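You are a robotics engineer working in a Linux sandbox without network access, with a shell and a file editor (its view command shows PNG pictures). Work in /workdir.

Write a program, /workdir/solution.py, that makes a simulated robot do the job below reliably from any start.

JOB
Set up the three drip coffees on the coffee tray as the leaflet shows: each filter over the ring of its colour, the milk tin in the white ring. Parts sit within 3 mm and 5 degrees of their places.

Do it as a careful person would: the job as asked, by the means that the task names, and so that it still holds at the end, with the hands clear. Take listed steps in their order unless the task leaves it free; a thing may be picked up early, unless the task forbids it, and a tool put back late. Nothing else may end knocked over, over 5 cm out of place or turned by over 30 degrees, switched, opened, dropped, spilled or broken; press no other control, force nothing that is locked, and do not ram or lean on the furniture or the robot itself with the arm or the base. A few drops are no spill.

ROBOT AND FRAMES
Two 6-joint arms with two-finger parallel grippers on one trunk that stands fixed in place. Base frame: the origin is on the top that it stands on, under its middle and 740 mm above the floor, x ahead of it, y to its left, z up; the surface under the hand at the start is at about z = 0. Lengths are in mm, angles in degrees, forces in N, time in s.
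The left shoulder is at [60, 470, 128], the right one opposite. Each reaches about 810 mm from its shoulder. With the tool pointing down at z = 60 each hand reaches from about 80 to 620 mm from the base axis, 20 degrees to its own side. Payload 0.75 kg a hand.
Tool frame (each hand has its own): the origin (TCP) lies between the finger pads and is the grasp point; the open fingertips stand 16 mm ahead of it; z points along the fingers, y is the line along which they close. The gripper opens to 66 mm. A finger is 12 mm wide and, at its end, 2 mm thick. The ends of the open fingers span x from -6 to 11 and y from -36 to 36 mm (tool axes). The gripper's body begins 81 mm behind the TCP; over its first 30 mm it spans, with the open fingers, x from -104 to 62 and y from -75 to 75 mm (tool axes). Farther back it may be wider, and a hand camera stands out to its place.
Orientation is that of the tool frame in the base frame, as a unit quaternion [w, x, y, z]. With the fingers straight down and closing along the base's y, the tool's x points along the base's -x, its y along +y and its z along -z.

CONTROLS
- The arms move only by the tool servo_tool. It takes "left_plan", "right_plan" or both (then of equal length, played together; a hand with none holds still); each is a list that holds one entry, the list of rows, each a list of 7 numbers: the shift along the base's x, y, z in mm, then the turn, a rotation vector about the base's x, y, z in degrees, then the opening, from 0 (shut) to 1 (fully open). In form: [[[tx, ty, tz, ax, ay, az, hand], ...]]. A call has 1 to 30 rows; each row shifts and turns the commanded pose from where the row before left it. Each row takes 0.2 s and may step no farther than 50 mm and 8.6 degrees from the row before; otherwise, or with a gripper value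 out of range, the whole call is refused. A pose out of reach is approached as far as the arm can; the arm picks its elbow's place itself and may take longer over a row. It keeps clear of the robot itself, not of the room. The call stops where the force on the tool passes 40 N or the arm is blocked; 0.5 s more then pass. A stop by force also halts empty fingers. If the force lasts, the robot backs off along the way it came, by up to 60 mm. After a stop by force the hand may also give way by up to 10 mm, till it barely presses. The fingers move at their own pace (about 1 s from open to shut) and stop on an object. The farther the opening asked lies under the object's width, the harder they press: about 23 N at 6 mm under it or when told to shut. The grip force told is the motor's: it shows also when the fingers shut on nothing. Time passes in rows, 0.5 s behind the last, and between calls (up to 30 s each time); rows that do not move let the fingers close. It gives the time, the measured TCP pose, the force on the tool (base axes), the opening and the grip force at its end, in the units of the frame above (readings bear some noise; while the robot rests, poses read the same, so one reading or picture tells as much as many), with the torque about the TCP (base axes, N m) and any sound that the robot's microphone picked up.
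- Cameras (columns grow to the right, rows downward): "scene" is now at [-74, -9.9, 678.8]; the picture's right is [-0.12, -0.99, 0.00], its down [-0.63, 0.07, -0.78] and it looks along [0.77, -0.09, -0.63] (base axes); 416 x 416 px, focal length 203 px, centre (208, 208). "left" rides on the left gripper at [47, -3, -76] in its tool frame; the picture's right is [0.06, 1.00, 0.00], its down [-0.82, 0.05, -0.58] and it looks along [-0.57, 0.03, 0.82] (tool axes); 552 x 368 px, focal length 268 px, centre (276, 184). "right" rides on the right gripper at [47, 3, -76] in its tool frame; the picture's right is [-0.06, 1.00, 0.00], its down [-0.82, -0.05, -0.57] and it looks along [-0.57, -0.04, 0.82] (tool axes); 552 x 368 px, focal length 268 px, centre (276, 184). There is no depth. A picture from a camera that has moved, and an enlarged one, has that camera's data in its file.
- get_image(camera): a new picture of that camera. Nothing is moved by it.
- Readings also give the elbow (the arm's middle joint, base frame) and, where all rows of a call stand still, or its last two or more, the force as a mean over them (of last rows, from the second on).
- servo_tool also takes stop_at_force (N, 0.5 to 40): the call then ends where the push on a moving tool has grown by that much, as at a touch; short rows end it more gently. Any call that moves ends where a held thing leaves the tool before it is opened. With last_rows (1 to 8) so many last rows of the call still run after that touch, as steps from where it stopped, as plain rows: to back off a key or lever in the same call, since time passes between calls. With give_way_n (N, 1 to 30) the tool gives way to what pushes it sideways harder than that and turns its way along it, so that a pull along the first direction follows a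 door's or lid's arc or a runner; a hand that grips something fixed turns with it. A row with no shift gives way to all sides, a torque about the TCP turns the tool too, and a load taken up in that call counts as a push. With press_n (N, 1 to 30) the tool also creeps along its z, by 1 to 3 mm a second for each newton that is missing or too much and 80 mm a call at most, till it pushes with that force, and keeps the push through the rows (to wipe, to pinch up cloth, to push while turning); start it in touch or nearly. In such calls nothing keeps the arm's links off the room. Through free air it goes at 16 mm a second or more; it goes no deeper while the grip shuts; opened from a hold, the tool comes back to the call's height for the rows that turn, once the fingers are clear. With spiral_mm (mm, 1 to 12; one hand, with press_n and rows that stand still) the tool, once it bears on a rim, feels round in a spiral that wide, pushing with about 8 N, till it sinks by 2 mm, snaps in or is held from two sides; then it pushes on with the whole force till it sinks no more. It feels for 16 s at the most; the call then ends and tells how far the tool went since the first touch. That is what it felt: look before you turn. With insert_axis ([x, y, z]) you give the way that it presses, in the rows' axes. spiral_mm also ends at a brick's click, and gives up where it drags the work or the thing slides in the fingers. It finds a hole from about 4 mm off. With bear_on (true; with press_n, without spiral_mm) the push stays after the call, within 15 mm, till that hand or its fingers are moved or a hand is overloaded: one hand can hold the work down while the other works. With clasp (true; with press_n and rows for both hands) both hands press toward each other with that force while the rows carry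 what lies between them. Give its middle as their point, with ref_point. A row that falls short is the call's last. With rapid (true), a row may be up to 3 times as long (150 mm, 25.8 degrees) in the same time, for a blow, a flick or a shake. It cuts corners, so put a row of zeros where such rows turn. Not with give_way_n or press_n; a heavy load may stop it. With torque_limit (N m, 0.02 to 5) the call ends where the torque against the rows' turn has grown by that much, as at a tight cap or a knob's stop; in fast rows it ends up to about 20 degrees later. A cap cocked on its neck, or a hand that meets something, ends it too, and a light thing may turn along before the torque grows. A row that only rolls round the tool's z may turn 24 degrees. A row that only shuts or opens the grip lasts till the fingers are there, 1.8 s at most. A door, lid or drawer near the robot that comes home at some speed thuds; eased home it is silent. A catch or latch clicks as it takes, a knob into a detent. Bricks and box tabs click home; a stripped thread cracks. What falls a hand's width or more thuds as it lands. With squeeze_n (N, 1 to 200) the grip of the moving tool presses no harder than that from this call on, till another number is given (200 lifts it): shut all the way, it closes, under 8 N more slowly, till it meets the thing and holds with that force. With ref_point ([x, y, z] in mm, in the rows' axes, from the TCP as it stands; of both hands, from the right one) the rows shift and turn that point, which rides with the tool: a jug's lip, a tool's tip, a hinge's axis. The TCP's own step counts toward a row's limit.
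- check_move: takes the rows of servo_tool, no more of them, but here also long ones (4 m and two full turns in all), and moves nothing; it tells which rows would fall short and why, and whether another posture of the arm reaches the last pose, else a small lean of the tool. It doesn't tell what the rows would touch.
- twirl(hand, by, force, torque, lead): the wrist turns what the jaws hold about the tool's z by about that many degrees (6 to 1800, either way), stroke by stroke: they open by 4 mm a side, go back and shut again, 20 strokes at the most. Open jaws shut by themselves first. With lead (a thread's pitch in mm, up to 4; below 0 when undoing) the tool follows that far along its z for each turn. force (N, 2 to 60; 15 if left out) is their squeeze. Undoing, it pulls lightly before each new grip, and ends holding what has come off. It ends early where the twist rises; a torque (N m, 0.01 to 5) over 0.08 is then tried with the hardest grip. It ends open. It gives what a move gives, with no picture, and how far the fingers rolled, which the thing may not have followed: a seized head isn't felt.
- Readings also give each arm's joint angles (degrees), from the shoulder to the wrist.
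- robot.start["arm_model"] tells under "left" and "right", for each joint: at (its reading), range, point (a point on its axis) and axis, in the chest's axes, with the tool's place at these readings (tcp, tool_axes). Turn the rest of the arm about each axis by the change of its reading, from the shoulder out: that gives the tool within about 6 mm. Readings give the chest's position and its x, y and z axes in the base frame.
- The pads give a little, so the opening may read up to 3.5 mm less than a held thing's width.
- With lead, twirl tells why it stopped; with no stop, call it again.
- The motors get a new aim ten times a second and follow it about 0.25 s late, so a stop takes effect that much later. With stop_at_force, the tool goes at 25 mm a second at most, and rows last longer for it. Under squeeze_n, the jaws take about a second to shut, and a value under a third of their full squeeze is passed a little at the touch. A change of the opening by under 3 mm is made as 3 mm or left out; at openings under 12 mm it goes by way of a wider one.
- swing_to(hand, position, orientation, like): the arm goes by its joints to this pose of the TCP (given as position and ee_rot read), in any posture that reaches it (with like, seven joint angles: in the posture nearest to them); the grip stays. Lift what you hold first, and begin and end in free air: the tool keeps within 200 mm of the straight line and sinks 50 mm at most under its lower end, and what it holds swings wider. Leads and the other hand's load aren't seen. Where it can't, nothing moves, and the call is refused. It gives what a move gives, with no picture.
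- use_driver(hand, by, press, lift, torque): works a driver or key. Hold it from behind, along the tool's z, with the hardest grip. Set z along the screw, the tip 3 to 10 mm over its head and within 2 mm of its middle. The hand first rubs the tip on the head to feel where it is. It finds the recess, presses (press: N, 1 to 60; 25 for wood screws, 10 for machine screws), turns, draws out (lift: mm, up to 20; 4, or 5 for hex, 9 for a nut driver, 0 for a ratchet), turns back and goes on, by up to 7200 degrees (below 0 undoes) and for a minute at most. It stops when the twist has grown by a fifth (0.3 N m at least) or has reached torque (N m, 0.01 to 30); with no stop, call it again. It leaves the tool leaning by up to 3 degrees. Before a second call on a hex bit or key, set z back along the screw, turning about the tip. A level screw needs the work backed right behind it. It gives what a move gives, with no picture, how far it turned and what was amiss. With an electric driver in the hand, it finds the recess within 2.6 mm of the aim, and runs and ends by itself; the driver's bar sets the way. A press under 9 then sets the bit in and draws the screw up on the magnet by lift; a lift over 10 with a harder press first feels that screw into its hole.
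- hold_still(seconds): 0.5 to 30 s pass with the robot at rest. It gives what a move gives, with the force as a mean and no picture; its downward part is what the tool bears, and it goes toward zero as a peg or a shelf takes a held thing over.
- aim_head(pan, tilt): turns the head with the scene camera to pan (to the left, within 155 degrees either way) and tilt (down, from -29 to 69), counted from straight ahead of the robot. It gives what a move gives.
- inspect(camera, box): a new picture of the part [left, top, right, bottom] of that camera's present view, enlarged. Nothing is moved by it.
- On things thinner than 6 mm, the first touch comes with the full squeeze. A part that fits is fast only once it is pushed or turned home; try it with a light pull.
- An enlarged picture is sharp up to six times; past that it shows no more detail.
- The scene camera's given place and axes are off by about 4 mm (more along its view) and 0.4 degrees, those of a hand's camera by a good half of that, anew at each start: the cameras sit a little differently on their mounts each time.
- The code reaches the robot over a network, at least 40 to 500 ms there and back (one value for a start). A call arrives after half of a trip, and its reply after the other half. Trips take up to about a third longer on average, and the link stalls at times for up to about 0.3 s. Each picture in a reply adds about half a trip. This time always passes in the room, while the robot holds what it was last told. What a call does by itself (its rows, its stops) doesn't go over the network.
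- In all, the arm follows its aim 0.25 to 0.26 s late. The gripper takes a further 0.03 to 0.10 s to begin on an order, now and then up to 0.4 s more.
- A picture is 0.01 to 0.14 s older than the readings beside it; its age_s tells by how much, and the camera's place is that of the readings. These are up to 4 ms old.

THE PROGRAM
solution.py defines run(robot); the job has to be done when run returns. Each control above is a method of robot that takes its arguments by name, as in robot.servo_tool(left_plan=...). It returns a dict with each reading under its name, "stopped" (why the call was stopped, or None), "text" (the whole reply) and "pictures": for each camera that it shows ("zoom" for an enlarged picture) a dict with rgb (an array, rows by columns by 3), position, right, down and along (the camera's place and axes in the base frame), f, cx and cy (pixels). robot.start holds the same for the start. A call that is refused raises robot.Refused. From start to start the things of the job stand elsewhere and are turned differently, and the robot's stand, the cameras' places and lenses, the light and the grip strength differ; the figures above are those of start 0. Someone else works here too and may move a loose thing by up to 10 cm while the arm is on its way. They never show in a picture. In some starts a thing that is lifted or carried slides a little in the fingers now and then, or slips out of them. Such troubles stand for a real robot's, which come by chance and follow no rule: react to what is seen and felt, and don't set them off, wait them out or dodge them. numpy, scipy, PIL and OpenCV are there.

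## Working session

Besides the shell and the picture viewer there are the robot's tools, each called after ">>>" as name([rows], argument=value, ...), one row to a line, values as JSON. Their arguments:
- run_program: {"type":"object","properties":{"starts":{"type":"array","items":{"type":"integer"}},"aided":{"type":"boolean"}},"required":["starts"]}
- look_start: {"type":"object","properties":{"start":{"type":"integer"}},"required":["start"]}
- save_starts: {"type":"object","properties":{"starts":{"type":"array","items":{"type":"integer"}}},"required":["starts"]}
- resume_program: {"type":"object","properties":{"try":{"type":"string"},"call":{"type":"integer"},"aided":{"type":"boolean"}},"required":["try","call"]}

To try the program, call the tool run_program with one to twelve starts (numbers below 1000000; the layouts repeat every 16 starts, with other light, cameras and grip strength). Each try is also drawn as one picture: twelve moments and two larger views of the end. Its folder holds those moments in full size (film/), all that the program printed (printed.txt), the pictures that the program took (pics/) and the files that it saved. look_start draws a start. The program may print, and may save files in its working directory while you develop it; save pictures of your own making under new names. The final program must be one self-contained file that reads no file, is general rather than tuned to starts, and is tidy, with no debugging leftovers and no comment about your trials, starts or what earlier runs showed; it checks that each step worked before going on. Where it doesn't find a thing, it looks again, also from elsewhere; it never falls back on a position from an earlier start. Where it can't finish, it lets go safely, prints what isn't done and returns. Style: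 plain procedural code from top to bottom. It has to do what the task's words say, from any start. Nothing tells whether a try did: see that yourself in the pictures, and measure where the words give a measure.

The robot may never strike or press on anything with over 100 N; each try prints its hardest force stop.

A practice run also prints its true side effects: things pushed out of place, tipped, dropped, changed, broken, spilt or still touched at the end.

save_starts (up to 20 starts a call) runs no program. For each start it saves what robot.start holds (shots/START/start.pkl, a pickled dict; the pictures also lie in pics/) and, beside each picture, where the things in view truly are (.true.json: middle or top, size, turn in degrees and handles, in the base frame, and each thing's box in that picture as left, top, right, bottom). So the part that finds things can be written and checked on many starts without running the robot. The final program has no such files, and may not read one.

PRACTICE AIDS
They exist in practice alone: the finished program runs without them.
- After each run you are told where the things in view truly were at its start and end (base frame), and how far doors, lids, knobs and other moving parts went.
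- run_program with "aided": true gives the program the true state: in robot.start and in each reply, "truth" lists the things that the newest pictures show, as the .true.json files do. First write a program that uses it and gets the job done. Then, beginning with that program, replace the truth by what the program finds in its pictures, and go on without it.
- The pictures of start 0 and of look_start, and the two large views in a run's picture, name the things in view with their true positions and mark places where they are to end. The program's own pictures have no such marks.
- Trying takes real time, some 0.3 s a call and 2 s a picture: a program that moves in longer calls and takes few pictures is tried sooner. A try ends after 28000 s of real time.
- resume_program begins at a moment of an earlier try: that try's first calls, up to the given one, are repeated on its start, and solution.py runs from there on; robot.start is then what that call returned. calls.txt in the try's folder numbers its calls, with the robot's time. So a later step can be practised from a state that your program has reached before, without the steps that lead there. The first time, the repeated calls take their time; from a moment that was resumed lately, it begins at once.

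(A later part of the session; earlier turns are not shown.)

```bash
cd /workdir; cat src/a_head.py src/f_plan.py
```

```text
"""Sets up three drip coffees on the coffee tray, in the order of the leaflet.

Every part is a turned shape of known profile. Its outline is fitted to the edges in
the head camera's enlarged pictures and in the hand cameras' pictures. The same fits
tell where a hand truly is and how a part sits in the fingers.
Lengths are in mm; angles are in radians unless a name or a comment says degrees.
"""
import itertools
from functools import partial

import cv2
import numpy as np
from scipy.optimize import lsq_linear
from scipy.spatial import ConvexHull
from scipy.spatial.transform import Rotation

UP = np.array([0.0, 0.0, 1.0])
DEG = np.pi / 180

# ---------------------------------------------------------------- planning

# For each kind: how low the fingertips go on it, the top and the width of what they
# pinch, and how far the fingers open to take it and to let it go.
GRIPS = {"glass": (65, 80, 57.5, 66, 66), "tin": (35, 52, 50, 66, 62),
         "plate": (10, 17, 56, 66, 66), "chamber": (47, 62, 57, 66, 66),
         "disc": (23.5, 32, 12.8, 34, 18), "lid": (18, 29, 15, 36, 28)}
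# The same for a fallen part, which is taken round its body or its rim; a plate by its foot.
SIDE_GRIPS = {"glass": (45, 70, 56, 66, 66), "tin": (20, 45, 50, 66, 66),
              "plate": (5.7, 0, 47.5, 62, 66), "chamber": (19, 42, 57, 66, 66),
              "disc": (-10.5, 40, 48, 62, 62), "lid": (-5, 40, 59.5, 66, 66)}
# For each kind: what it sits in, its height over that part's underside, how deep it dips
# in, and how far from that part's middle it may be aimed.
SEATS = {"tin": ("ring", 0, 12, 0), "glass": ("ring", 0, 12, 0), "plate": ("glass", 73.5, 6.5, 1.5),
         "chamber": ("plate", 8.5, 8.5, 0.9), "disc": ("chamber", 22, 40, 0.5),
         "lid": ("chamber", 56, 6, 0.7)}
STEPS = [("tin", "glass"), ("plate",), ("chamber",), ("disc",), ("lid",)]
LEANS = np.r_[0, 8, 14, 19, 24:52:4, 52:74:3] * DEG
SIDE_LEANS = np.array([74, 80, 88, 96, 104, 120, 136, 152, 168]) * DEG
SWERVES = np.r_[-96:-24:12, -24:24:8, 24:97:12] * DEG
BACK_OFF, LIFT, HOVER = 50.0, 16.0, 10.0
SPARE_REACH, AMPLE_ROOM = 7.0, 16.0
EXTRA_MOVE, AWKWARD = 3.0, 12.0


def distance_map(profile):
    """The distance from a part over (height + 100, radius), at two cells a millimetre."""
    free = np.ones((560, 280), np.uint8)
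    cv2.fillPoly(free, [np.int32(np.rint(np.array(profile) * 2 + [0, 200]))], 0)
    return cv2.distanceTransform(free, cv2.DIST_L2, cv2.DIST_MASK_PRECISE) / 2


DISTANCES = {kind: distance_map(shape["solid"]) for kind, shape in SHAPES.items()}


def clearance(points, margins, parts, blocks=()):
    """For each row of points, the least distance to the parts and blocks, less the margins."""
    shape, points = points.shape[:2], points.reshape(-1, 3)
    margins = np.tile(margins, shape[0])
    gaps = margins + AMPLE_ROOM
    for planes in blocks:
        gaps = np.minimum(gaps, (planes[:, :3] @ points.T + planes[:, 3:]).max(0))
    beyond = np.sum(points ** 2, 1) - (gaps.clip(0) + 52) ** 2
    for part in parts:
        middle = middle_of(part)
        near = np.flatnonzero(beyond + middle @ middle < points @ (2 * middle))
        for kind, origin, axes in pieces_of(part) if len(near) else []:
            local = (points[near] - origin) @ axes
            row = np.clip(2 * local[:, 2] + 200.5, 0, 559).astype(int)
            column = np.minimum(2 * np.hypot(local[:, 0], local[:, 1]) + 0.5, 279).astype(int)
            gaps[near] = np.minimum(gaps[near], DISTANCES[kind][row, column])
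    return (gaps - margins).reshape(shape).min(1)


def ground_of(world):
    """The table, the robot's own feet, the mat and the tray, as blocks."""
    mat = slab(*[(z, MAT_FROM[0], MAT_TO[0], MAT_FROM[1], MAT_TO[1]) for z in (0, -50)])
    tray = slab(*[(z, -TRAY_HALF, TRAY_HALF, -TRAY_HALF, TRAY_HALF) for z in (0, -50)])
    feet = [(SHOULDER[hand] - 40 * UP, 90) for hand in HANDS] + [(POST_TOP, 60)]
    stands = [planes_of(box_corners(top - [half, half, 200], top + [half, half, 0]))
              for top, half in feet]
    return [np.array([[0, 0, 1.0, 0]])] + stands + [
        placed_planes(planes_of(corners), world[name]["p"], world[name]["R"])
        for name, corners in (("mat", mat), ("tray", tray))]


def robot_points(hand, poses, opening, load=None):
    """Points on the arm and its load at each pose, and the room that each point needs."""
    load = np.zeros((0, 3)) if load is None else load
    finger = FINGER_SKIN + [0, opening / 2, 0]
    finger_margin = 1 + np.clip(-10 - FINGER_SKIN[:, 2], 0, 50) / 10
    tool = np.vstack([finger, finger * [1, -1, 1], GRIPPER_SKIN, load])
    margins = np.r_[finger_margin, finger_margin, np.full(len(GRIPPER_SKIN), 7.0), np.zeros(len(load)),
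                    np.full(10, 18.0), np.linspace(52, 36, 10)]
    shares = np.linspace(0, 1, 10)[:, None]
    points = []
    for position, axes in poses:
        q, _ = inverse(hand, position, axes)
        beam = about_z(q[0]) @ about_y(q[1])[:, 2] * UPPER_ARM
        shoulder, elbow, wrist = forward(hand, q)[3][1:4]
        points.append(np.vstack([tool @ axes.T + position, shoulder + (0.3 + 0.7 * shares) * beam,
                                 elbow + shares * (wrist - elbow)]))
    return np.array(points), margins


def heading_of(hand, position):
    return np.arctan2(position[1] - SHOULDER[hand][1], position[0] - SHOULDER[hand][0])


def nearer_hand(place):
    return min(HANDS, key=lambda hand: np.linalg.norm(place - SHOULDER[hand]))


def yaw_of(axes):
    return np.arctan2(axes[1, 0], axes[0, 0])


def aligning(start, end):
    """The least turn that takes one direction to another."""
    hinge = np.cross(start, end)
    return turn(unit(hinge) * np.arctan2(np.linalg.norm(hinge), start @ end))


def shifted(pose, shift):
    return pose[0] + shift, pose[1]


def backed_off(pose, distance):
    return shifted(pose, -distance * pose[1][:, 2])


def grip_of(part, lean):
    return (SIDE_GRIPS if lean > LEANS[-1] else GRIPS)[part["kind"]]


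def gripping(part, lean, azimuth):
    """The tool's pose that pinches the part in the middle of the pads.

    The lean and the azimuth count as if the part stood upright.
    """
    low, top = grip_of(part, lean)[:2]
    pad = PAD @ pointing(0, lean).T
    height = low - (pad[:, 2].min() if low < top else pad[:, 2].max())
    ahead = pad[np.abs(pad[:, 2] + height - low) < abs(top - low), 0].mean()
    frame = aligning(UP, part["R"][:, 2]) @ about_z(azimuth)
    if is_upturned_plate(part):
        frame = aligning(-UP, part["R"][:, 2]) @ about_z(azimuth) @ about_y(np.pi)
    return part["p"] + frame @ [-ahead, 0, height], frame @ pointing(0, lean)


def hold_of(pose, part):
    """The part's place and axes in the tool's frame."""
    return (part["p"] - pose[0]) @ pose[1], pose[1].T @ part["R"]


def pose_cost(hand, pose, rise, opening, touching, others, world):
    """How awkward it is to work at this pose, from above and from behind; None if it can't be."""
    poses = [backed_off(pose, share * BACK_OFF) for share in (0, 0.2, 0.5, 1)]
    poses.append(shifted(pose, rise * UP))
    reach = min(reach_left(hand, poses[k]) for k in (4, 0, 3))
    if reach < 0:
        return None
    points, margins = robot_points(hand, poses, opening)
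    snug = clearance(points[:3], margins, touching, world["ground"]).min()
    if snug < 0 and clearance(points[:3], margins / 2, touching, world["ground"]).min() < 0:
        return None
    room = clearance(points, margins, others, [world["leaflet"]]).min()
    if room < 2:
        return None
    return (max(0, 14 - room) ** 2 / 15 + 6 * max(0, -snug)
            + max(0, 45 - reach) ** 2 / 220 + 2 * max(0, SPARE_REACH - reach))


def tipping(goal, lean):
    """How far a part that is held very much from the side is tipped as it meets the mat."""
    if goal.get("seat") or is_fallen(goal):
        return 0
    flattest = 60 if HEIGHT[goal["kind"]] > 40 else np.interp(lean / DEG, [104, 140], [52, 70])
    return max(0, lean - flattest * DEG)


def setting_down(goal, lean, azimuth):
    """The part as it is let go at the goal. Leaning fingers reach less deep into a chamber."""
    if goal["kind"] == "disc" and goal.get("seat"):
        return dict(goal, p=goal["p"] + UP * np.interp(lean / DEG, [14, 24, 44, 56], [0, 2.5, 9, 13]))
    tipped = turn(about_z(azimuth)[:, 1] * tipping(goal, lean))
    return dict(goal, p=goal["p"] + UP * lying_offset(goal["kind"], tipped), R=tipped @ goal["R"],
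                stays_lying=is_fallen(goal))


def depth_of(part):
    """How deep a part dips into what it sits in."""
    return SEATS[part["kind"]][2] if part.get("seat") else 0


def likeness(move, hand, lean, taking):
    """One for the same grip as in that move, falling to zero for a quite different one."""
    apart = np.hypot(lean - move["lean"], (taking - move["take"]) / 2)
    return (hand == move["hand"]) * np.exp(-(apart / (12 * DEG)) ** 2)


def upright_grips(part, goal, hand):
    """Ways to hold a standing part, as (effort, lean, azimuth to take it, azimuth to put it)."""
    farthest = max(np.linalg.norm((body["p"] - SHOULDER[hand])[:2]) for body in (part, goal))
    first, second = heading_of(hand, part["p"]), heading_of(hand, goal["p"])
    for lean, swerve in itertools.product(LEANS, SWERVES):
        if farthest > 600 + 215 * np.sin(lean + tilt_of(part)):
            continue
        fall = setting_down(goal, lean, 0)["p"][2] - goal["p"][2]
        turned = first + swerve + yaw_of(goal["R"]) - yaw_of(part["R"]) - second
        for last in [within_half_turn(turned)] if part["kind"] == "chamber" else SWERVES[3:-3]:
            effort = (8 + 10 * lean ** 2) * lean ** 2 + 2.5 * swerve ** 2 + 6 * last ** 2 + fall
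            yield effort, lean, first + swerve, second + last


def side_grips(part, goal, hand):
    """The same for a fallen part, to stand it on the mat or to lay it down elsewhere."""
    most_tipping = (30 if HEIGHT[part["kind"]] > 40 else 53) * DEG
    first, second = top_heading(part), heading_of(hand, goal["p"])
    for lean, roll in itertools.product(SIDE_LEANS, SWERVES / 2):
        if goal.get("seat") or tipping(goal, lean) > most_tipping:
            continue
        effort = 10 * tipping(goal, lean) + 4 * (lean - tilt_of(part)) ** 2 + 6 * roll ** 2
        if is_fallen(goal):
            yield effort, lean, first + roll, top_heading(goal) + roll
        else:
            for last in np.arange(-48, 49, 24) * DEG:
                yield effort + 6 * last ** 2, lean, first + roll, second + last


def foot_grips(part, goal, hand):
    """The same for an upturned plate, to lay it elsewhere or to let it topple over from its edge."""
    first, second = heading_of(hand, part["p"]), heading_of(hand, goal["p"])
    if is_fallen(goal):
        for lean, swerve, last in itertools.product(LEANS, SWERVES, SWERVES[3:-3:2]):
            effort = 8 * lean ** 2 + 2.5 * swerve ** 2 + 6 * last ** 2
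            yield effort, np.pi + lean, first + swerve, second + last
    elif not goal.get("seat"):
        for lean, swerve, last in itertools.product((141, 145), range(-165, 166, 15), SWERVES):
            yield lean - 136 + 2 * last ** 2, lean * DEG, first + swerve * DEG, second + last


def grips_for(part, goal, hands):
    """All ways to hold the part, from the easiest on. Those like one that failed count as hard."""
    ways = foot_grips if is_upturned_plate(part) else side_grips if is_fallen(part) else upright_grips
    grips = []
    for hand in hands:
        for effort, lean, first, last in ways(part, goal, hand):
            effort += 8 * sum(likeness(move, hand, lean, first) for move in part.get("failed", []))
            grips.append((effort, hand, lean, first, last))
    return sorted(grips)


def moves_for(world, part, goal, others, hands=HANDS):
    """The ways for one hand to take the part to the goal, from the easiest on."""
    seat, under = goal.get("seat"), [other for other in others if other is part.get("seat")]
    near_goal = [other for other in others if other is not seat]
    near_part = [other for other in others if other is not part.get("seat")]
    take_costs, put_costs, ready = {}, {}, []
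    for effort, hand, lean, first, last in grips_for(part, goal, hands):
        while ready and ready[0]["cost"] <= effort:
            yield ready.pop(0)
        wide, narrow = grip_of(part, lean)[3:]
        landed = setting_down(goal, lean, last)
        rise = HOVER + max(0, goal["p"][2] + depth_of(goal) - landed["p"][2])
        if (hand, lean, last) not in put_costs:
            put_costs[hand, lean, last] = pose_cost(
                hand, gripping(landed, lean, last), rise, narrow,
                [landed] + [seat] * (seat is not None), near_goal, world)
        if put_costs[hand, lean, last] is None:
            continue
        if (hand, lean, first) not in take_costs:
            take_costs[hand, lean, first] = pose_cost(
                hand, gripping(part, lean, first), LIFT + depth_of(part), wide,
                [part] + under, near_part, world)
        if take_costs[hand, lean, first] is not None:
            cost = effort + put_costs[hand, lean, last] + take_costs[hand, lean, first]
            ready.append({"cost": cost, "hand": hand, "lean": lean, "take": first, "put": last,
                          "part": part, "goal": landed, "rise": rise})
            ready.sort(key=lambda move: move["cost"])
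    yield from ready


def lean_and_roll(hand, pose):
    """The tool's heading from the shoulder, its lean as a turn seen from there, and its roll."""
    heading = heading_of(hand, pose[0])
    axes = about_z(-heading) @ pose[1]
    lean = aligning(-UP, axes[:, 2])
    return np.r_[heading, turn_of(lean), yaw_of(lean.T @ axes @ pointing(0, 0).T)]


def poses_between(hand, start, end, shares):
    """Poses on the straight way; the tool turns the way that the wrist can follow."""
    first, last = lean_and_roll(hand, start), lean_and_roll(hand, end)
    return [(start[0] + share * (end[0] - start[0]),
             about_z(angles[0]) @ turn(angles[1:4]) @ pointing(angles[4], 0))
            for share, angles in zip(shares, first + np.outer(shares, last - first))]


def distance_between(start, end):
    """The way from pose to pose, with a degree of turn counted as four millimetres."""
    return max(np.linalg.norm(end[0] - start[0]),
               4 * np.linalg.norm(turn_of(end[1] @ start[1].T)) / DEG)


def raised(hand, pose, height, drawn_in):
    """The pose lifted to a height, and drawn in as far as it must be to stay in reach."""
    inward = -about_z(heading_of(hand, pose[0]))[:, 0]
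    pose = shifted(pose, max(0, height - pose[0][2]) * UP + drawn_in * inward)
    for _ in range(12):
        missing = SPARE_REACH - inverse(hand, *pose)[1]
        if missing <= 0:
            break
        pose = shifted(pose, (missing + 2) * inward)
    return pose


def low_way(hand, start, end, room_of):
    """The corners of a low way from pose to pose that keeps clear of things, or None."""
    ends, narrow = room_of([start, end]), None
    for drawn_in, height in itertools.product((0, 60), range(30, 330, 20)):
        if height < min(start[0][2], end[0][2]) - 20:
            continue
        corners = [start, *(raised(hand, pose, height, drawn_in) for pose in (start, end)), end]
        poses = [pose for a, b in zip(corners, corners[1:]) for pose in poses_between(
            hand, a, b, np.linspace(0, 1, int(distance_between(a, b) / 14) + 2)[1:])]
        if min(reach_left(hand, pose) for pose in poses) < min(4, reach_left(hand, start)):
            continue
        places = np.array([pose[0] for pose in poses])
        needed = np.minimum(ends[0] - 1 + 0.25 * np.linalg.norm(places - start[0], axis=1),
                            ends[1] - 1 + 0.25 * np.linalg.norm(places - end[0], axis=1))
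        room = room_of(poses)
        if (room >= np.minimum(needed, 14)).all():
            return corners[1:]
        if narrow is None and (room >= np.minimum(needed, 7)).all():
            narrow = corners[1:]
    return narrow


def room_for(world, hand, opening, obstacles, load, poses):
    blocks = world["ground"] + [world["leaflet"]]
    return clearance(*robot_points(hand, poses, opening, load), obstacles, blocks)


def route(world, hand, start, end, opening, obstacles, load=None):
    """The corners of a way, or None. Where the hand can't just rise, it first steps aside."""
    room_of = partial(room_for, world, hand, opening, obstacles, load)
    if corners := low_way(hand, start, end, room_of):
        return corners
    steps = [about_z(degrees * DEG) @ [25, 0, 10] for degrees in range(0, 360, 30)]
    step = max(steps, key=lambda step: (reach_left(hand, shifted(start, step)) > 4, room_of(
        [shifted(start, step + height * UP) for height in range(0, 100, 15)]).min()))
    rooms = room_of([shifted(start, share * step) for share in (0, 0.3, 0.6, 1)])
    if rooms.min() < min(rooms[0] - 1, 7):
        return None
    corners = low_way(hand, shifted(start, step), end, room_of)
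    return corners and [shifted(start, step)] + corners


def load_of(part, hold):
    return skin_of_part(part) @ hold[1].T + hold[0]


def can_carry(world, move, others):
    """Whether there is a way from the lifted part to the place over its goal."""
    part, lean = move["part"], move["lean"]
    taking = gripping(part, lean, move["take"])
    start = shifted(taking, (LIFT + depth_of(part)) * UP)
    end = shifted(gripping(move["goal"], lean, move["put"]), move["rise"] * UP)
    load = load_of(part, hold_of(taking, part))
    return route(world, move["hand"], start, end, grip_of(part, lean)[2], others, load) is not None


def best_move(world, part, goal, others, hands=HANDS):
    for move in itertools.islice(moves_for(world, part, goal, others, hands), 0, 24, 3):
        if can_carry(world, move, others):
            return move
    return None


def placed_part(world, kind, ring):
    """The part of this kind that is set up over the ring, or the ring itself."""
    if kind == "ring":
        return world["rings"][ring]
    return next((part for part in world["parts"]
                 if part["kind"] == kind and part.get("ring") == ring), None)


def rings_for(kind):
    return ("white",) if kind == "tin" else COLOURS


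def goal_of(world, kind, ring):
    """Where a part of this kind belongs over the ring, by what stands there so far."""
    below, height, _, play = SEATS[kind]
    seat = placed_part(world, below, ring) or goal_of(world, below, ring)
    inward = (world["rings"][ring]["p"] - seat["p"]) * [1, 1, 0]
    place = seat["p"] + height * UP + unit(inward) * min(play, np.linalg.norm(inward))
    goal = new_part(kind, None, place, world["tray"]["R"] @ about_z(np.pi / 2))
    return dict(goal, seat=seat, ring=ring, handles=True)


def open_goals(world, kinds):
    return [goal_of(world, kind, ring) for kind in kinds for ring in rings_for(kind)
            if placed_part(world, kind, ring) is None]


def foreseen(world, part, goal):
    """What will stand around when the part's turn comes, at the most."""
    step = next(k for k, kinds in enumerate(STEPS) if part["kind"] in kinds)
    earlier = sum(STEPS[:step], ())
    staying = [other for other in standing(world, part)
               if other["kind"] not in earlier or other.get("ring")]
    own = (goal["kind"], goal["seat"]["kind"])
    coming = [other for other in open_goals(world, earlier + STEPS[step])
              if other["ring"] != goal["ring"] or other["kind"] not in own]
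    return staying + coming


def later_cost(world, part, goal, hands=HANDS):
    """The cost of taking the part straight to its goal when its turn comes."""
    move = best_move(world, part, goal, foreseen(world, part, goal), hands)
    return np.inf if move is None else move["cost"]


def known_cost(world, part, goal):
    costs = part.setdefault("costs", {})
    if goal["ring"] not in costs:
        costs[goal["ring"]] = later_cost(world, part, goal)
    return costs[goal["ring"]]


def pairings(world, kind):
    """The loose parts of a kind, each with its goal and the cost of taking it straight there."""
    parts = [part for part in world["parts"] if part["kind"] == kind and not part.get("ring")]
    goals = open_goals(world, [kind])
    costs = {(i, j): known_cost(world, part, goal) for i, part in enumerate(parts)
             for j, goal in enumerate(goals) if part["colour"] in (None, goal["ring"])}
    orders = [list(enumerate(order)) for order in itertools.permutations(range(len(goals)), len(parts))]
    best = min((order for order in orders if all(pair in costs for pair in order)), default=[],
               key=lambda order: sum(min(costs[i, j], 30) + 0.002 * np.linalg.norm(
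                   parts[i]["p"] - goals[j]["p"]) for i, j in order))
    return [(parts[i], goals[j], costs[i, j]) for i, j in sorted(best, key=lambda pair: pair[1])]


def room_at(world, part, spot):
    """The free room around the part if it stood at the spot."""
    size = 40 if part["kind"] == "chamber" else RADIUS[part["kind"]]
    return min((np.linalg.norm((spot - middle_of(other))[:2]) - RADIUS[other["kind"]]
                for other in world["parts"] if other is not part), default=1e4) - size


def free_spots(world, part):
    """Level places on the mat with room around them, each with the room that it has."""
    mat, tray = world["mat"], world["tray"]
    spots = []
    for x, y in itertools.product(np.arange(MAT_FROM[0] + FOOT + 8, MAT_TO[0] - FOOT - 6, 18),
                                  np.arange(MAT_FROM[1] + FOOT + 8, MAT_TO[1] - FOOT - 6, 18)):
        spot = mat["p"] + mat["R"] @ [x, y, 0]
        off_tray = np.maximum(np.abs((spot - tray["p"]) @ tray["R"])[:2] - TRAY_HALF, 0)
        room = min(np.linalg.norm(off_tray) - RADIUS[part["kind"]], room_at(world, part, spot))
        if room > 8:
            spots.append((spot, room))
    return spots


def stretch(hand, place):
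    """A rough cost of working that far from the shoulder."""
    return (max(0, np.linalg.norm((place - SHOULDER[hand])[:2]) - 540) / 70) ** 2


def stop_at(part, spot, hand, goal):
    """The part as it should stand at a spot for this hand to take it on to the goal."""
    turned = heading_of(hand, spot) - heading_of(hand, goal["p"])
    return dict(part, p=np.array(spot), R=about_z(turned) @ goal["R"], seat=None, ring=None,
                handles=not is_fallen(part))


def imagined(world, gone, come=()):
    """The world as it would be without some parts, and with some others."""
    kept = [part for part in world["parts"] if not any(part is other for other in gone)]
    return dict(world, parts=[*come, *kept])


def parking_move(world, part, goal):
    """A move to a spot on the mat from which the part can later be taken to its goal."""
    options = [(min(stretch(first, part["p"]) + stretch(first, spot) for first in HANDS)
                + 2 * stretch(second, spot) + 2 * stretch(second, goal["p"]) + max(0, 35 - room) / 6
                + np.linalg.norm(spot - part["p"]) / 300, second, tuple(spot), room)
               for spot, room in free_spots(world, part) for second in HANDS]
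    tried, found = [], []
    for _, second, spot, room in sorted(options):
        if len(tried) == 14 or len(found) == 3:
            break
        if any(hand == second and np.hypot(spot[0] - x, spot[1] - y) < 40 for hand, x, y, _ in tried):
            continue
        tried.append((second, *spot))
        stop = stop_at(part, spot, second, goal)
        move = best_move(world, part, stop, standing(world, part))
        then = imagined(world, [part], [stop])
        if move and (onward := later_cost(then, stop, goal, [second])) < np.inf:
            found.append(dict(move, cost=move["cost"] + max(0, 25 - room) / 6 + EXTRA_MOVE + onward))
    return min(found, key=lambda move: move["cost"], default=None)


def shared_stops(world, part, goal):
    """The part as it would stand at spots that both hands reach."""
    spots = sorted(free_spots(world, part), key=lambda pair: max(0, 35 - pair[1]) / 6 + sum(
        stretch(hand, pair[0]) for hand in HANDS))
    spots = [spot for spot, _ in spots[:9:4]]
    if room_at(world, part, world["tray"]["p"]) > 20:
        spots.insert(0, world["tray"]["p"])
    return [stop_at(part, spot, nearer_hand(goal["p"]), goal) for spot in spots]


def laid_at(part, spot, heading):
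    """A fallen part as it would lie at a spot, with its top toward the heading."""
    axes = about_z(heading - top_heading(part)) @ part["R"]
    return dict(part, p=spot + lying_offset(part["kind"], axes), R=axes)


def lying_stops(world, part, _):
    """A fallen part as it would lie at roomy spots in easy reach, turned in several ways."""
    hand = nearer_hand(part["p"])
    spots = sorted(free_spots(world, part), key=lambda pair: max(0, 45 - pair[1]) / 6 + abs(
        np.linalg.norm((pair[0] - SHOULDER[hand])[:2]) - 450) / 50)
    return [laid_at(part, spot, heading_of(hand, spot) + degrees * DEG)
            for spot, _ in spots[:9:4] for degrees in (110, -110, 0)]


def passing_move(world, part, goal):
    """A move to a stop from which the part can be parked."""
    for stop in (lying_stops if is_fallen(part) else shared_stops)(world, part, goal):
        move = best_move(world, part, stop, standing(world, part))
        if move and (onward := parking_move(imagined(world, [part], [stop]), stop, goal)):
            return dict(move, cost=move["cost"] + EXTRA_MOVE + onward["cost"])
    return None


def fetching_move(world, part, goal, cost):
    """A first move that makes the part's way to its goal cheaper than the given cost, or None."""
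    best = None
    for plan in (parking_move, passing_move):
        move = plan(world, part, goal) if cost > AWKWARD else None
        if move and move["cost"] < cost:
            best, cost = move, move["cost"]
    return best


def can_take(world, part):
    return any(moves_for(world, part, dict(part, seat=None), standing(world, part)))


def neighbours_of(world, part):
    """The loose parts around a part, from the nearest on."""
    others = [other for other in world["parts"] if other is not part and not other.get("ring")]
    return sorted(others, key=lambda other: np.linalg.norm(other["p"] - part["p"]))[:5]


def in_the_way(world, part):
    """The fewest neighbours that have to go for a hand to get at the part."""
    groups = (group for count in range(4)
              for group in itertools.combinations(neighbours_of(world, part), count))
    return next((group for group in groups if can_take(imagined(world, group), part)), ())


def clearing_move(world, part, neighbours):
    """A move that takes one of these neighbours to a roomy spot, out of the way to the part."""
    for other in [other for other in neighbours if other.get("cleared", 0) < 2]:
        apart = np.linalg.norm(other["p"] - part["p"])
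        spots = [(np.linalg.norm(spot - other["p"]) / 40 - min(room, 35) / 4, tuple(spot))
                 for spot, room in free_spots(world, other)
                 if np.linalg.norm(spot - part["p"]) > apart + 50]
        for _, spot in sorted(spots)[:40:5]:
            stop = dict(other, p=np.array(spot), R=about_z(yaw_of(other["R"])), seat=None)
            move = best_move(world, other, stop, standing(world, other))
            if move and can_take(imagined(world, neighbours, [stop]), part):
                other["cleared"] = other.get("cleared", 0) + 1
                return move
    return None


def next_move(world):
    """The next move: setting a part right, fetching one that lies badly, or the leaflet's next part."""
    for part in world["parts"]:
        if part.pop("again", False):
            goal = goal_of(world, part["kind"], part["ring"])
            if move := best_move(world, part, goal, standing(world, part)):
                return move
    kinds = next((kinds for kinds in STEPS if open_goals(world, kinds)), None)
    if kinds is None:
        return None
    pairs = [pair for step in STEPS for kind in step for pair in pairings(world, kind)]
    for part, goal, _ in pairs:
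        astray = is_fallen(part) or part["p"][2] > TRAY_TOP - 5
        if astray and (move := parking_move(world, part, goal)):
            return move
    for part, goal, cost in sorted(pairs, key=lambda pair: pair[2] < np.inf):
        if "weighed" not in part["costs"]:
            move = fetching_move(world, part, goal, cost)
            if move is None and cost == np.inf:
                move = clearing_move(world, part, in_the_way(world, part))
            if move:
                return move
            part["costs"]["weighed"] = True
    due = [(part, goal) for part, goal, _ in pairs if part["kind"] in kinds]
    for part, goal in due:
        if move := best_move(world, part, goal, standing(world, part)):
            return move
    for part, goal in due:
        blocking = in_the_way(world, part) or neighbours_of(world, part)[:2]
        if move := fetching_move(world, part, goal, np.inf) or clearing_move(world, part, blocking):
            return move
    return None
```

```bash
cd /workdir; cat src/g_motion.py src/d_arm.py
```

```text
# ---------------------------------------------------------------- moving an arm

# The hand lies off its reading by: joint offsets, sag of four joints per N m, shift and
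# tilt of the shoulder, shift and tilt of the tool, and a rest that holds only nearby.
ERROR_SIZES = np.r_[np.array([1, 1, 1, 2, 2, 3, 0.3, 0.5, 2, 2]) * DEG, 6, 6, 3, 0.5 * DEG, 0.5 * DEG,
                    0.7, 0.7, 0.7, 0.3 * DEG, 0.3 * DEG, [0.5] * 3, [0.12 * DEG] * 3]
SHOULDER_SHIFT, NEARBY = slice(10, 13), slice(20, 26)
# A joint rests off its command by a sag, and by friction against its last motion.
SAG_PER_TORQUE = np.array([0, -0.18, -0.13, -1.6, -1.0, 0]) * DEG
FRICTION = np.array([0.33, 0.15, 0, 0, 0.1, 0.2]) * DEG
FRICTION_PER_TORQUE = np.array([0, 0.09, 0.135, 0, 0, 0]) * DEG
MOST_LEAD = np.array([0.8, 0.8, 2.0, 0.8, 2.0, 0.8]) * DEG
# The servo takes a row's shift and turn in whole steps of so many millimetres and degrees.
ROW_GRAIN = np.repeat([0.1, 0.01], 3)
SQUEEZE = 16
NUDGE = 4.0


def new_arm(hand, reply):
    arm = {"hand": hand, "errors": np.zeros(len(ERROR_SIZES)), "spread": np.diag(ERROR_SIZES ** 2),
           "directions": np.zeros(6), "lead": np.zeros(6), "opening": FULL_OPENING, "held": None,
           "looked_from": np.zeros(3)}
    note_reading(arm, reply)
    return arm


def note_reading(arm, reply):
    hand = arm["hand"]
    w, x, y, z = reply[hand + "_ee_rot"]
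    axes = Rotation.from_quat([x, y, z, w]).as_matrix()
    arm["read"] = np.array(reply[hand + "_position"], float), axes
    arm["q"] = inverse(hand, *arm["read"])[0]
    arm["width"] = reply[hand + "_opening"]
    arm["posture"] = list(reply[hand + "_joint angles"])


def true_pose(hand, q, errors):
    """Where the tool truly is at these joint readings."""
    sag = np.r_[0, errors[6:10], 0] * gravity_torques(hand, q)
    position, axes = forward(hand, q + errors[:6] + sag)[:2]
    tilt = turn([*errors[13:15], 0])
    position = tilt @ (position + axes @ errors[15:18] - SHOULDER[hand]) + SHOULDER[hand]
    return (position + errors[SHOULDER_SHIFT] + errors[20:23],
            turn(errors[23:]) @ tilt @ axes @ turn([*errors[18:20], 0]))


def pose_of(arm):
    return true_pose(arm["hand"], arm["q"], arm["errors"])


def twist_between(start, end):
    return np.r_[end[0] - start[0], turn_of(end[1] @ start[1].T)]


def joints_for(arm, pose):
    """The readings at which the tool truly takes the pose; short of reach it leans more."""
    hand, aim = arm["hand"], pose
    for _ in range(3):
        q = inverse(hand, *aim)[0]
        read, true = forward(hand, q), true_pose(hand, q, arm["errors"])
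        aim = read[0] + pose[0] - true[0], pose[1] @ true[1].T @ read[1]
    return inverse(hand, *leaned(hand, aim, 2))[0]


def lag_of(arm, q, directions):
    """How far the commands lead the joints when these come in the given directions."""
    torques = gravity_torques(arm["hand"], q)
    return SAG_PER_TORQUE * torques + directions * (FRICTION + FRICTION_PER_TORQUE * np.abs(torques))


def command_for(arm, q, directions):
    command = q + lag_of(arm, q, directions) + arm["lead"]
    command[2] = max(command[2], LOWEST[2])
    return forward(arm["hand"], command)[:2]


def swing(robot, arm, command):
    """Moves the arm by its joints, which also makes its commanded pose known."""
    x, y, z, w = Rotation.from_matrix(command[1]).as_quat().tolist()
    try:
        note_reading(arm, robot.swing_to(hand=arm["hand"], position=command[0].tolist(),
                                         orientation=[w, x, y, z], like=arm["posture"]))
    except robot.Refused:
        command = arm["read"]
    arm["command"] = command


def send(robot, arm, commands):
    """Plays commanded poses as rows. Returns whether they ran without a stop."""
    rows = []
    for command in commands:
        twist = twist_between(arm["command"], command) / [1, 1, 1, DEG, DEG, DEG]
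        count = int(max(np.linalg.norm(twist[:3]) / 48, np.linalg.norm(twist[3:]) / 8.4)) + 1
        step = np.rint(twist / count / ROW_GRAIN) * ROW_GRAIN
        rows += [[*step.tolist(), arm["opening"] / FULL_OPENING]] * count
        position, axes = arm["command"]
        arm["command"] = position + count * step[:3], turn(count * step[3:] * DEG) @ axes
    for first in range(0, len(rows), 30):
        plan = {arm["hand"] + "_plan": [rows[first:first + 30]]}
        try:
            reply = robot.servo_tool(**plan, squeeze_n=SQUEEZE)
        except robot.Refused:
            reply = dict(robot.hold_still(seconds=0.5), stopped="refused")
        note_reading(arm, reply)
        if reply["stopped"]:
            arm["directions"], arm["lead"] = np.zeros(6), np.zeros(6)
            swing(robot, arm, command_for(arm, arm["q"], 0))
            return False
    return True


def set_opening(robot, arm, opening):
    arm["opening"] = min(opening, FULL_OPENING)
    return send(robot, arm, [arm["command"]] * 2)


def follow(robot, arm, corners):
    """Takes the tool along straight legs, each begun and ended slowly."""
    pose, q, commands = pose_of(arm), arm["q"], []
    arm["lead"] = np.zeros(6)
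    for corner in corners:
        way = distance_between(pose, corner)
        times = np.linspace(0, 1, int(min(27, 2 + way / 40 + 0.7 * np.sqrt(way))) + 1)
        shares = times ** 2 * (3 - 2 * times)
        path = np.array([q] + [joints_for(arm, each)
                               for each in poses_between(arm["hand"], pose, corner, shares[1:])])
        directions = np.clip(np.diff(path, axis=0) / np.diff(shares)[:, None] / (0.04 * DEG), -1, 1)
        leg = [command_for(arm, q, 0.7 * directions[0])]
        leg += [command_for(arm, each, direction) for each, direction in zip(path[1:], directions)]
        if len(commands) + len(leg) > 29:
            if not send(robot, arm, commands):
                return False
            commands = []
        pose, q, commands = corner, path[-1], commands + leg
        arm["directions"] = directions[-1]
    return send(robot, arm, commands)


def place_of(pose, point):
    return pose[0] + pose[1] @ point


def nudge(robot, arm, shift, axes, point, way):
    """A small step that shifts a point of the tool, and turns the tool toward the axes if it can.

    The wrist makes the fine corrections. The three big joints stick, so they only go on
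    in the directions that the way of approach asks of them.
    """
    hand, q, last = arm["hand"], arm["q"], arm["directions"]
    position, read, joint_axes, joint_points = forward(hand, q)
    slopes = np.c_[np.cross(joint_axes, position + read @ point - joint_points), joint_axes].T
    onward = np.linalg.solve(slopes, np.r_[way, 0, 0, 0])
    allowed = np.where(np.abs(onward) > 0.04 * DEG, np.sign(onward), np.rint(last))[:3]
    low = np.r_[np.where(allowed < 0, -1, -1e-6), -1, -1, -1]
    high = np.r_[np.where(allowed > 0, 1, 1e-6), 1, 1, 1]
    weights = 1 / np.array([0.3, 0.3, 0.6, 1.5 * DEG, 1.5 * DEG, 1.0 * DEG])
    wanted = np.r_[shift, turn_of(axes @ pose_of(arm)[1].T)]
    step = lsq_linear(np.vstack([slopes * weights[:, None], np.eye(6) / (5 * DEG)]),
                      np.r_[wanted * weights, np.zeros(6)], (low, high)).x
    lead = inverse(hand, *arm["command"])[0] - q - lag_of(arm, q, last)
    most = MOST_LEAD + [0, abs(arm["lead"][2]) / 2, 0, 0, 0, 0]
    arm["lead"] = np.clip((arm["lead"] + lead) / 2, -most, most)
    arm["directions"] = np.where(np.abs(step) > 0.02 * DEG, np.sign(step), last)
    return send(robot, arm, [command_for(arm, q + step, arm["directions"])])


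def ease_to(robot, arm, pose, point, way, tolerance, gate=0.0):
    """Feeds a point of the tool along the way to where the pose puts it, and mends its aim.

    The gate, so far before the end, is passed only when well aimed. Returns whether the
    point got there, or stuck just short of it and well past the gate.
    """
    waits, pushes, nearest, outside = 0, 0, np.inf, True
    for _ in range(30):
        miss = place_of(pose, point) - place_of(pose_of(arm), point)
        ahead = miss @ way
        aside = miss - ahead * way
        if ahead < nearest - 1:
            nearest, pushes = ahead, 0
        if outside and ahead < gate:
            waits, outside = 0, False
        advance = np.clip(ahead, 0, NUDGE)
        if ahead < 1.2 and np.linalg.norm(aside) < tolerance + max(0, -ahead - 1) / 2 + waits / 8:
            return True
        if ahead > gate > 0 and np.linalg.norm(aside) > 1.1 + waits / 8:
            advance = min(advance, max(0, ahead - gate - 3))
        waits += advance < 1.2
        pushes += advance / NUDGE / (2 if ahead > gate + 4 > 4 else 1)
        if pushes > 4.5:
            break
        if not nudge(robot, arm, aside + advance * way, pose[1], point, way):
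            return False
    return ahead < (min(gate - 2, 4) if gate else 2.5)


def travel(robot, world, arm, pose, anyhow=False):
    """Takes the hand and what it holds to a pose, over the things in between.

    With anyhow, it takes the highest way where no way keeps the usual room.
    """
    hand, held, start = arm["hand"], arm["held"], pose_of(arm)
    load = None if held is None else load_of(held, arm["hold"])
    opening = arm["width"] if held else max(arm["width"], arm["opening"])
    corners = route(world, hand, start, pose, opening, standing(world, held), load)
    if corners is None:
        if not anyhow:
            return False
        corners = [raised(hand, start, 320, 0), raised(hand, pose, 320, 0), pose]
    ways = [distance_between(a, b) for a, b in zip([start] + corners, corners)]
    return follow(robot, arm, [corner for corner, way in zip(corners[:-1], ways) if way > 1] + [pose])


def park(robot, world, arm):
    """Takes the hand out of the way and out of the head camera's sight."""
    home = HOME[arm["hand"]], pointing(0, 0)
    for _ in range(3):
        if distance_between(pose_of(arm), home) > 50:
            travel(robot, world, arm, home, anyhow=True)


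# ---------------------------------------------------------------- the arm's geometry

HANDS = ("left", "right")
SHOULDER = {"left": np.array([60.0, 470, 128.1]), "right": np.array([60.0, -470, 128.1])}
POST_TOP = np.array([0.0, 0, 190])
UPPER_ARM, FOREARM, WRIST = 305.85, 300.0, 199.8
ELBOW_OFFSET = 11.23 * DEG
LOWEST = np.array([-170, -95, 13, -120, 14, -170]) * DEG
HIGHEST = np.array([170, 69, 165, 120, 120, 170]) * DEG
FULL_OPENING = 66.0
HOME = {"left": np.array([300.0, 430, 300]), "right": np.array([300.0, -470, 300])}


def pointing(azimuth, lean):
    """The tool's axes with the fingers leaning from straight down toward the azimuth."""
    return about_z(azimuth) @ about_y(np.pi - lean)


def forward(hand, q):
    """The tool's position and axes, and each joint's axis and a point on it."""
    heading = about_z(q[0])
    elbow = SHOULDER[hand] + heading @ about_y(q[1] + ELBOW_OFFSET)[:, 2] * UPPER_ARM
    forearm = heading @ about_y(q[1] + q[2])
    wrist = elbow + forearm[:, 2] * FOREARM
    rolled = forearm @ about_z(q[3])
    axes = rolled @ about_y(q[4]) @ about_z(q[5])
    joint_axes = np.array([UP, heading[:, 1], heading[:, 1], forearm[:, 2], rolled[:, 1], axes[:, 2]])
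    joint_points = np.array([SHOULDER[hand], SHOULDER[hand], elbow, wrist, wrist, wrist])
    return wrist + axes[:, 2] * WRIST, axes, joint_axes, joint_points


def inverse(hand, position, axes):
    """The joint angles for a pose of the tool, and the reach that is left over."""
    wrist = position - WRIST * axes[:, 2] - SHOULDER[hand]
    heading, out = np.arctan2(wrist[1], wrist[0]), np.hypot(wrist[0], wrist[1])
    span = np.hypot(out, wrist[2])
    cosine = (span ** 2 - UPPER_ARM ** 2 - FOREARM ** 2) / (2 * UPPER_ARM * FOREARM)
    bend = np.arccos(np.clip(cosine, -1, 1))
    pitch = np.arctan2(out, wrist[2]) - np.arctan2(FOREARM * np.sin(bend),
                                                   UPPER_ARM + FOREARM * np.cos(bend))
    m = (about_z(heading) @ about_y(pitch + bend)).T @ axes
    q = [heading, pitch - ELBOW_OFFSET, bend + ELBOW_OFFSET, np.arctan2(m[1, 2], m[0, 2]),
         np.arccos(np.clip(m[2, 2], -1, 1)), np.arctan2(m[2, 1], -m[2, 0])]
    return np.array(q), UPPER_ARM + FOREARM - span


def reach_left(hand, pose):
    """How much farther the arm could stretch at this pose; below zero if it can't take it."""
    q, left_over = inverse(hand, *pose)
    return left_over if (q > LOWEST).all() and (q < HIGHEST).all() else min(left_over, -1)


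def leaned(hand, pose, spare):
    """The pose, leaning outward as much more as it takes to leave that reach to spare."""
    position, axes = pose
    for _ in range(12):
        q, left_over = inverse(hand, position, axes)
        if left_over > spare:
            break
        axes = turn(about_z(q[0])[:, 1] * (left_over - spare - 0.5) / WRIST) @ axes
    return position, axes


def gravity_torques(hand, q):
    """What the arm's weight asks of each joint, in N m."""
    _, axes, joint_axes, points = forward(hand, q)
    masses = [((points[1] + points[2]) / 2, 0.8), ((points[2] + points[3]) / 2, 0.75),
              (points[3] + 70 * axes[:, 2], 0.8)]
    return np.array([sum(mass * np.cross(UP, middle - points[joint]) @ joint_axes[joint]
                         for middle, mass in masses[first:]) * 9.81e-3
                     for joint, first in enumerate((0, 0, 1, 2, 2, 2))])


def slab(*levels):
    """The corners of a convex block from levels (z, x from, x to, y from, y to)."""
    return np.array([[x, y, z] for z, x0, x1, y0, y1 in levels
                     for x in (x0, x1) for y in (y0, y1)], float)


def planes_of(corners):
    return np.unique(np.round(ConvexHull(corners).equations, 5), axis=0)


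def skin_of(corners, spacing):
    """Points on the side faces and the two ends of a slab."""
    levels = corners.reshape(-1, 2, 2, 3)
    points = []
    for upper, lower in zip(levels, levels[1:]):
        count = int(np.abs(upper - lower).max() / spacing) + 2
        for share in np.linspace(0, 1, count):
            low, high = (upper + share * (lower - upper))[[0, 1], [0, 1]]
            xs, ys = (np.linspace(low[k], high[k], int((high - low)[k] / spacing) + 2) for k in (0, 1))
            points += [[x, y, low[2]] for x in xs for y in ys
                       if share in (0, 1) or x in xs[[0, -1]] or y in ys[[0, -1]]]
    return np.array(points)


# The gripper in its tool frame. The finger is given with its pad at y = 0.
FINGER = slab((16.5, -3, 7.5, 0, 2.5), (-15, -14, 19, 0, 14), (-46, -26, 30, 0, 22),
              (-70, -20, 24, 0, 22))
GRIPPER = [slab((-68, -22, 22, -77, 77), (-95, -22, 22, -77, 77)),
           slab((-92, -46, 22, -22, 22), (-215, -46, 32, -32, 32)),
           slab((-85, -128, -45, -28, 28), (-132, -128, -45, -28, 28)),
           slab((-71, 20, 50, -12, 12), (-83, 20, 60, -12, 12), (-93, 20, 60, -12, 12))]
FINGER_PLANES = planes_of(FINGER)
GRIPPER_PLANES = [planes_of(corners) for corners in GRIPPER]
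FINGER_SKIN = np.vstack([skin_of(FINGER[:8], 6), skin_of(FINGER[4:], 16)])
GRIPPER_SKIN = np.vstack([skin_of(corners, 20) for corners in GRIPPER])
PAD = np.array([[x, 0, 16.5 - depth] for depth in np.arange(0, 20, 0.5)
                for x in np.linspace(-3 - depth / 3, 7.5 + depth / 3, int(21 + depth * 4 / 3))])
# The edges of the open fingers that the hand's camera sees against the background.
FINGER_LINES = np.array([
    [[7.1, -33, 16.7], [-2.7, -33, 16.3]], [[-3.4, -33, 7.6], [-11.6, -33, -40.5]],
    [[8.4, -40.3, 10.2], [19.5, -37, -21.9]], [[7.1, 33, 16.7], [-2.8, 33, 16.4]],
    [[-3.4, 33, 7.6], [-11.6, 33, -40.5]], [[8.3, 40.6, 10.5], [17.4, 38.7, -16.6]]])


def placed_planes(planes, position, axes, margin=0):
    normals = planes[:, :3] @ axes.T
    return np.c_[normals, planes[:, 3] - normals @ position - margin]


def gripper_blocks(pose, opening, margin, with_body):
    """The gripper as convex blocks in the base frame, to tell what it hides."""
    finger = FINGER_PLANES - np.outer(FINGER_PLANES[:, 1] * opening / 2, [0, 0, 0, 1])
    blocks = [finger, finger * [1, -1, 1, 1]] + (GRIPPER_PLANES if with_body else [])
    return [placed_planes(planes, *pose, margin) for planes in blocks]
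```

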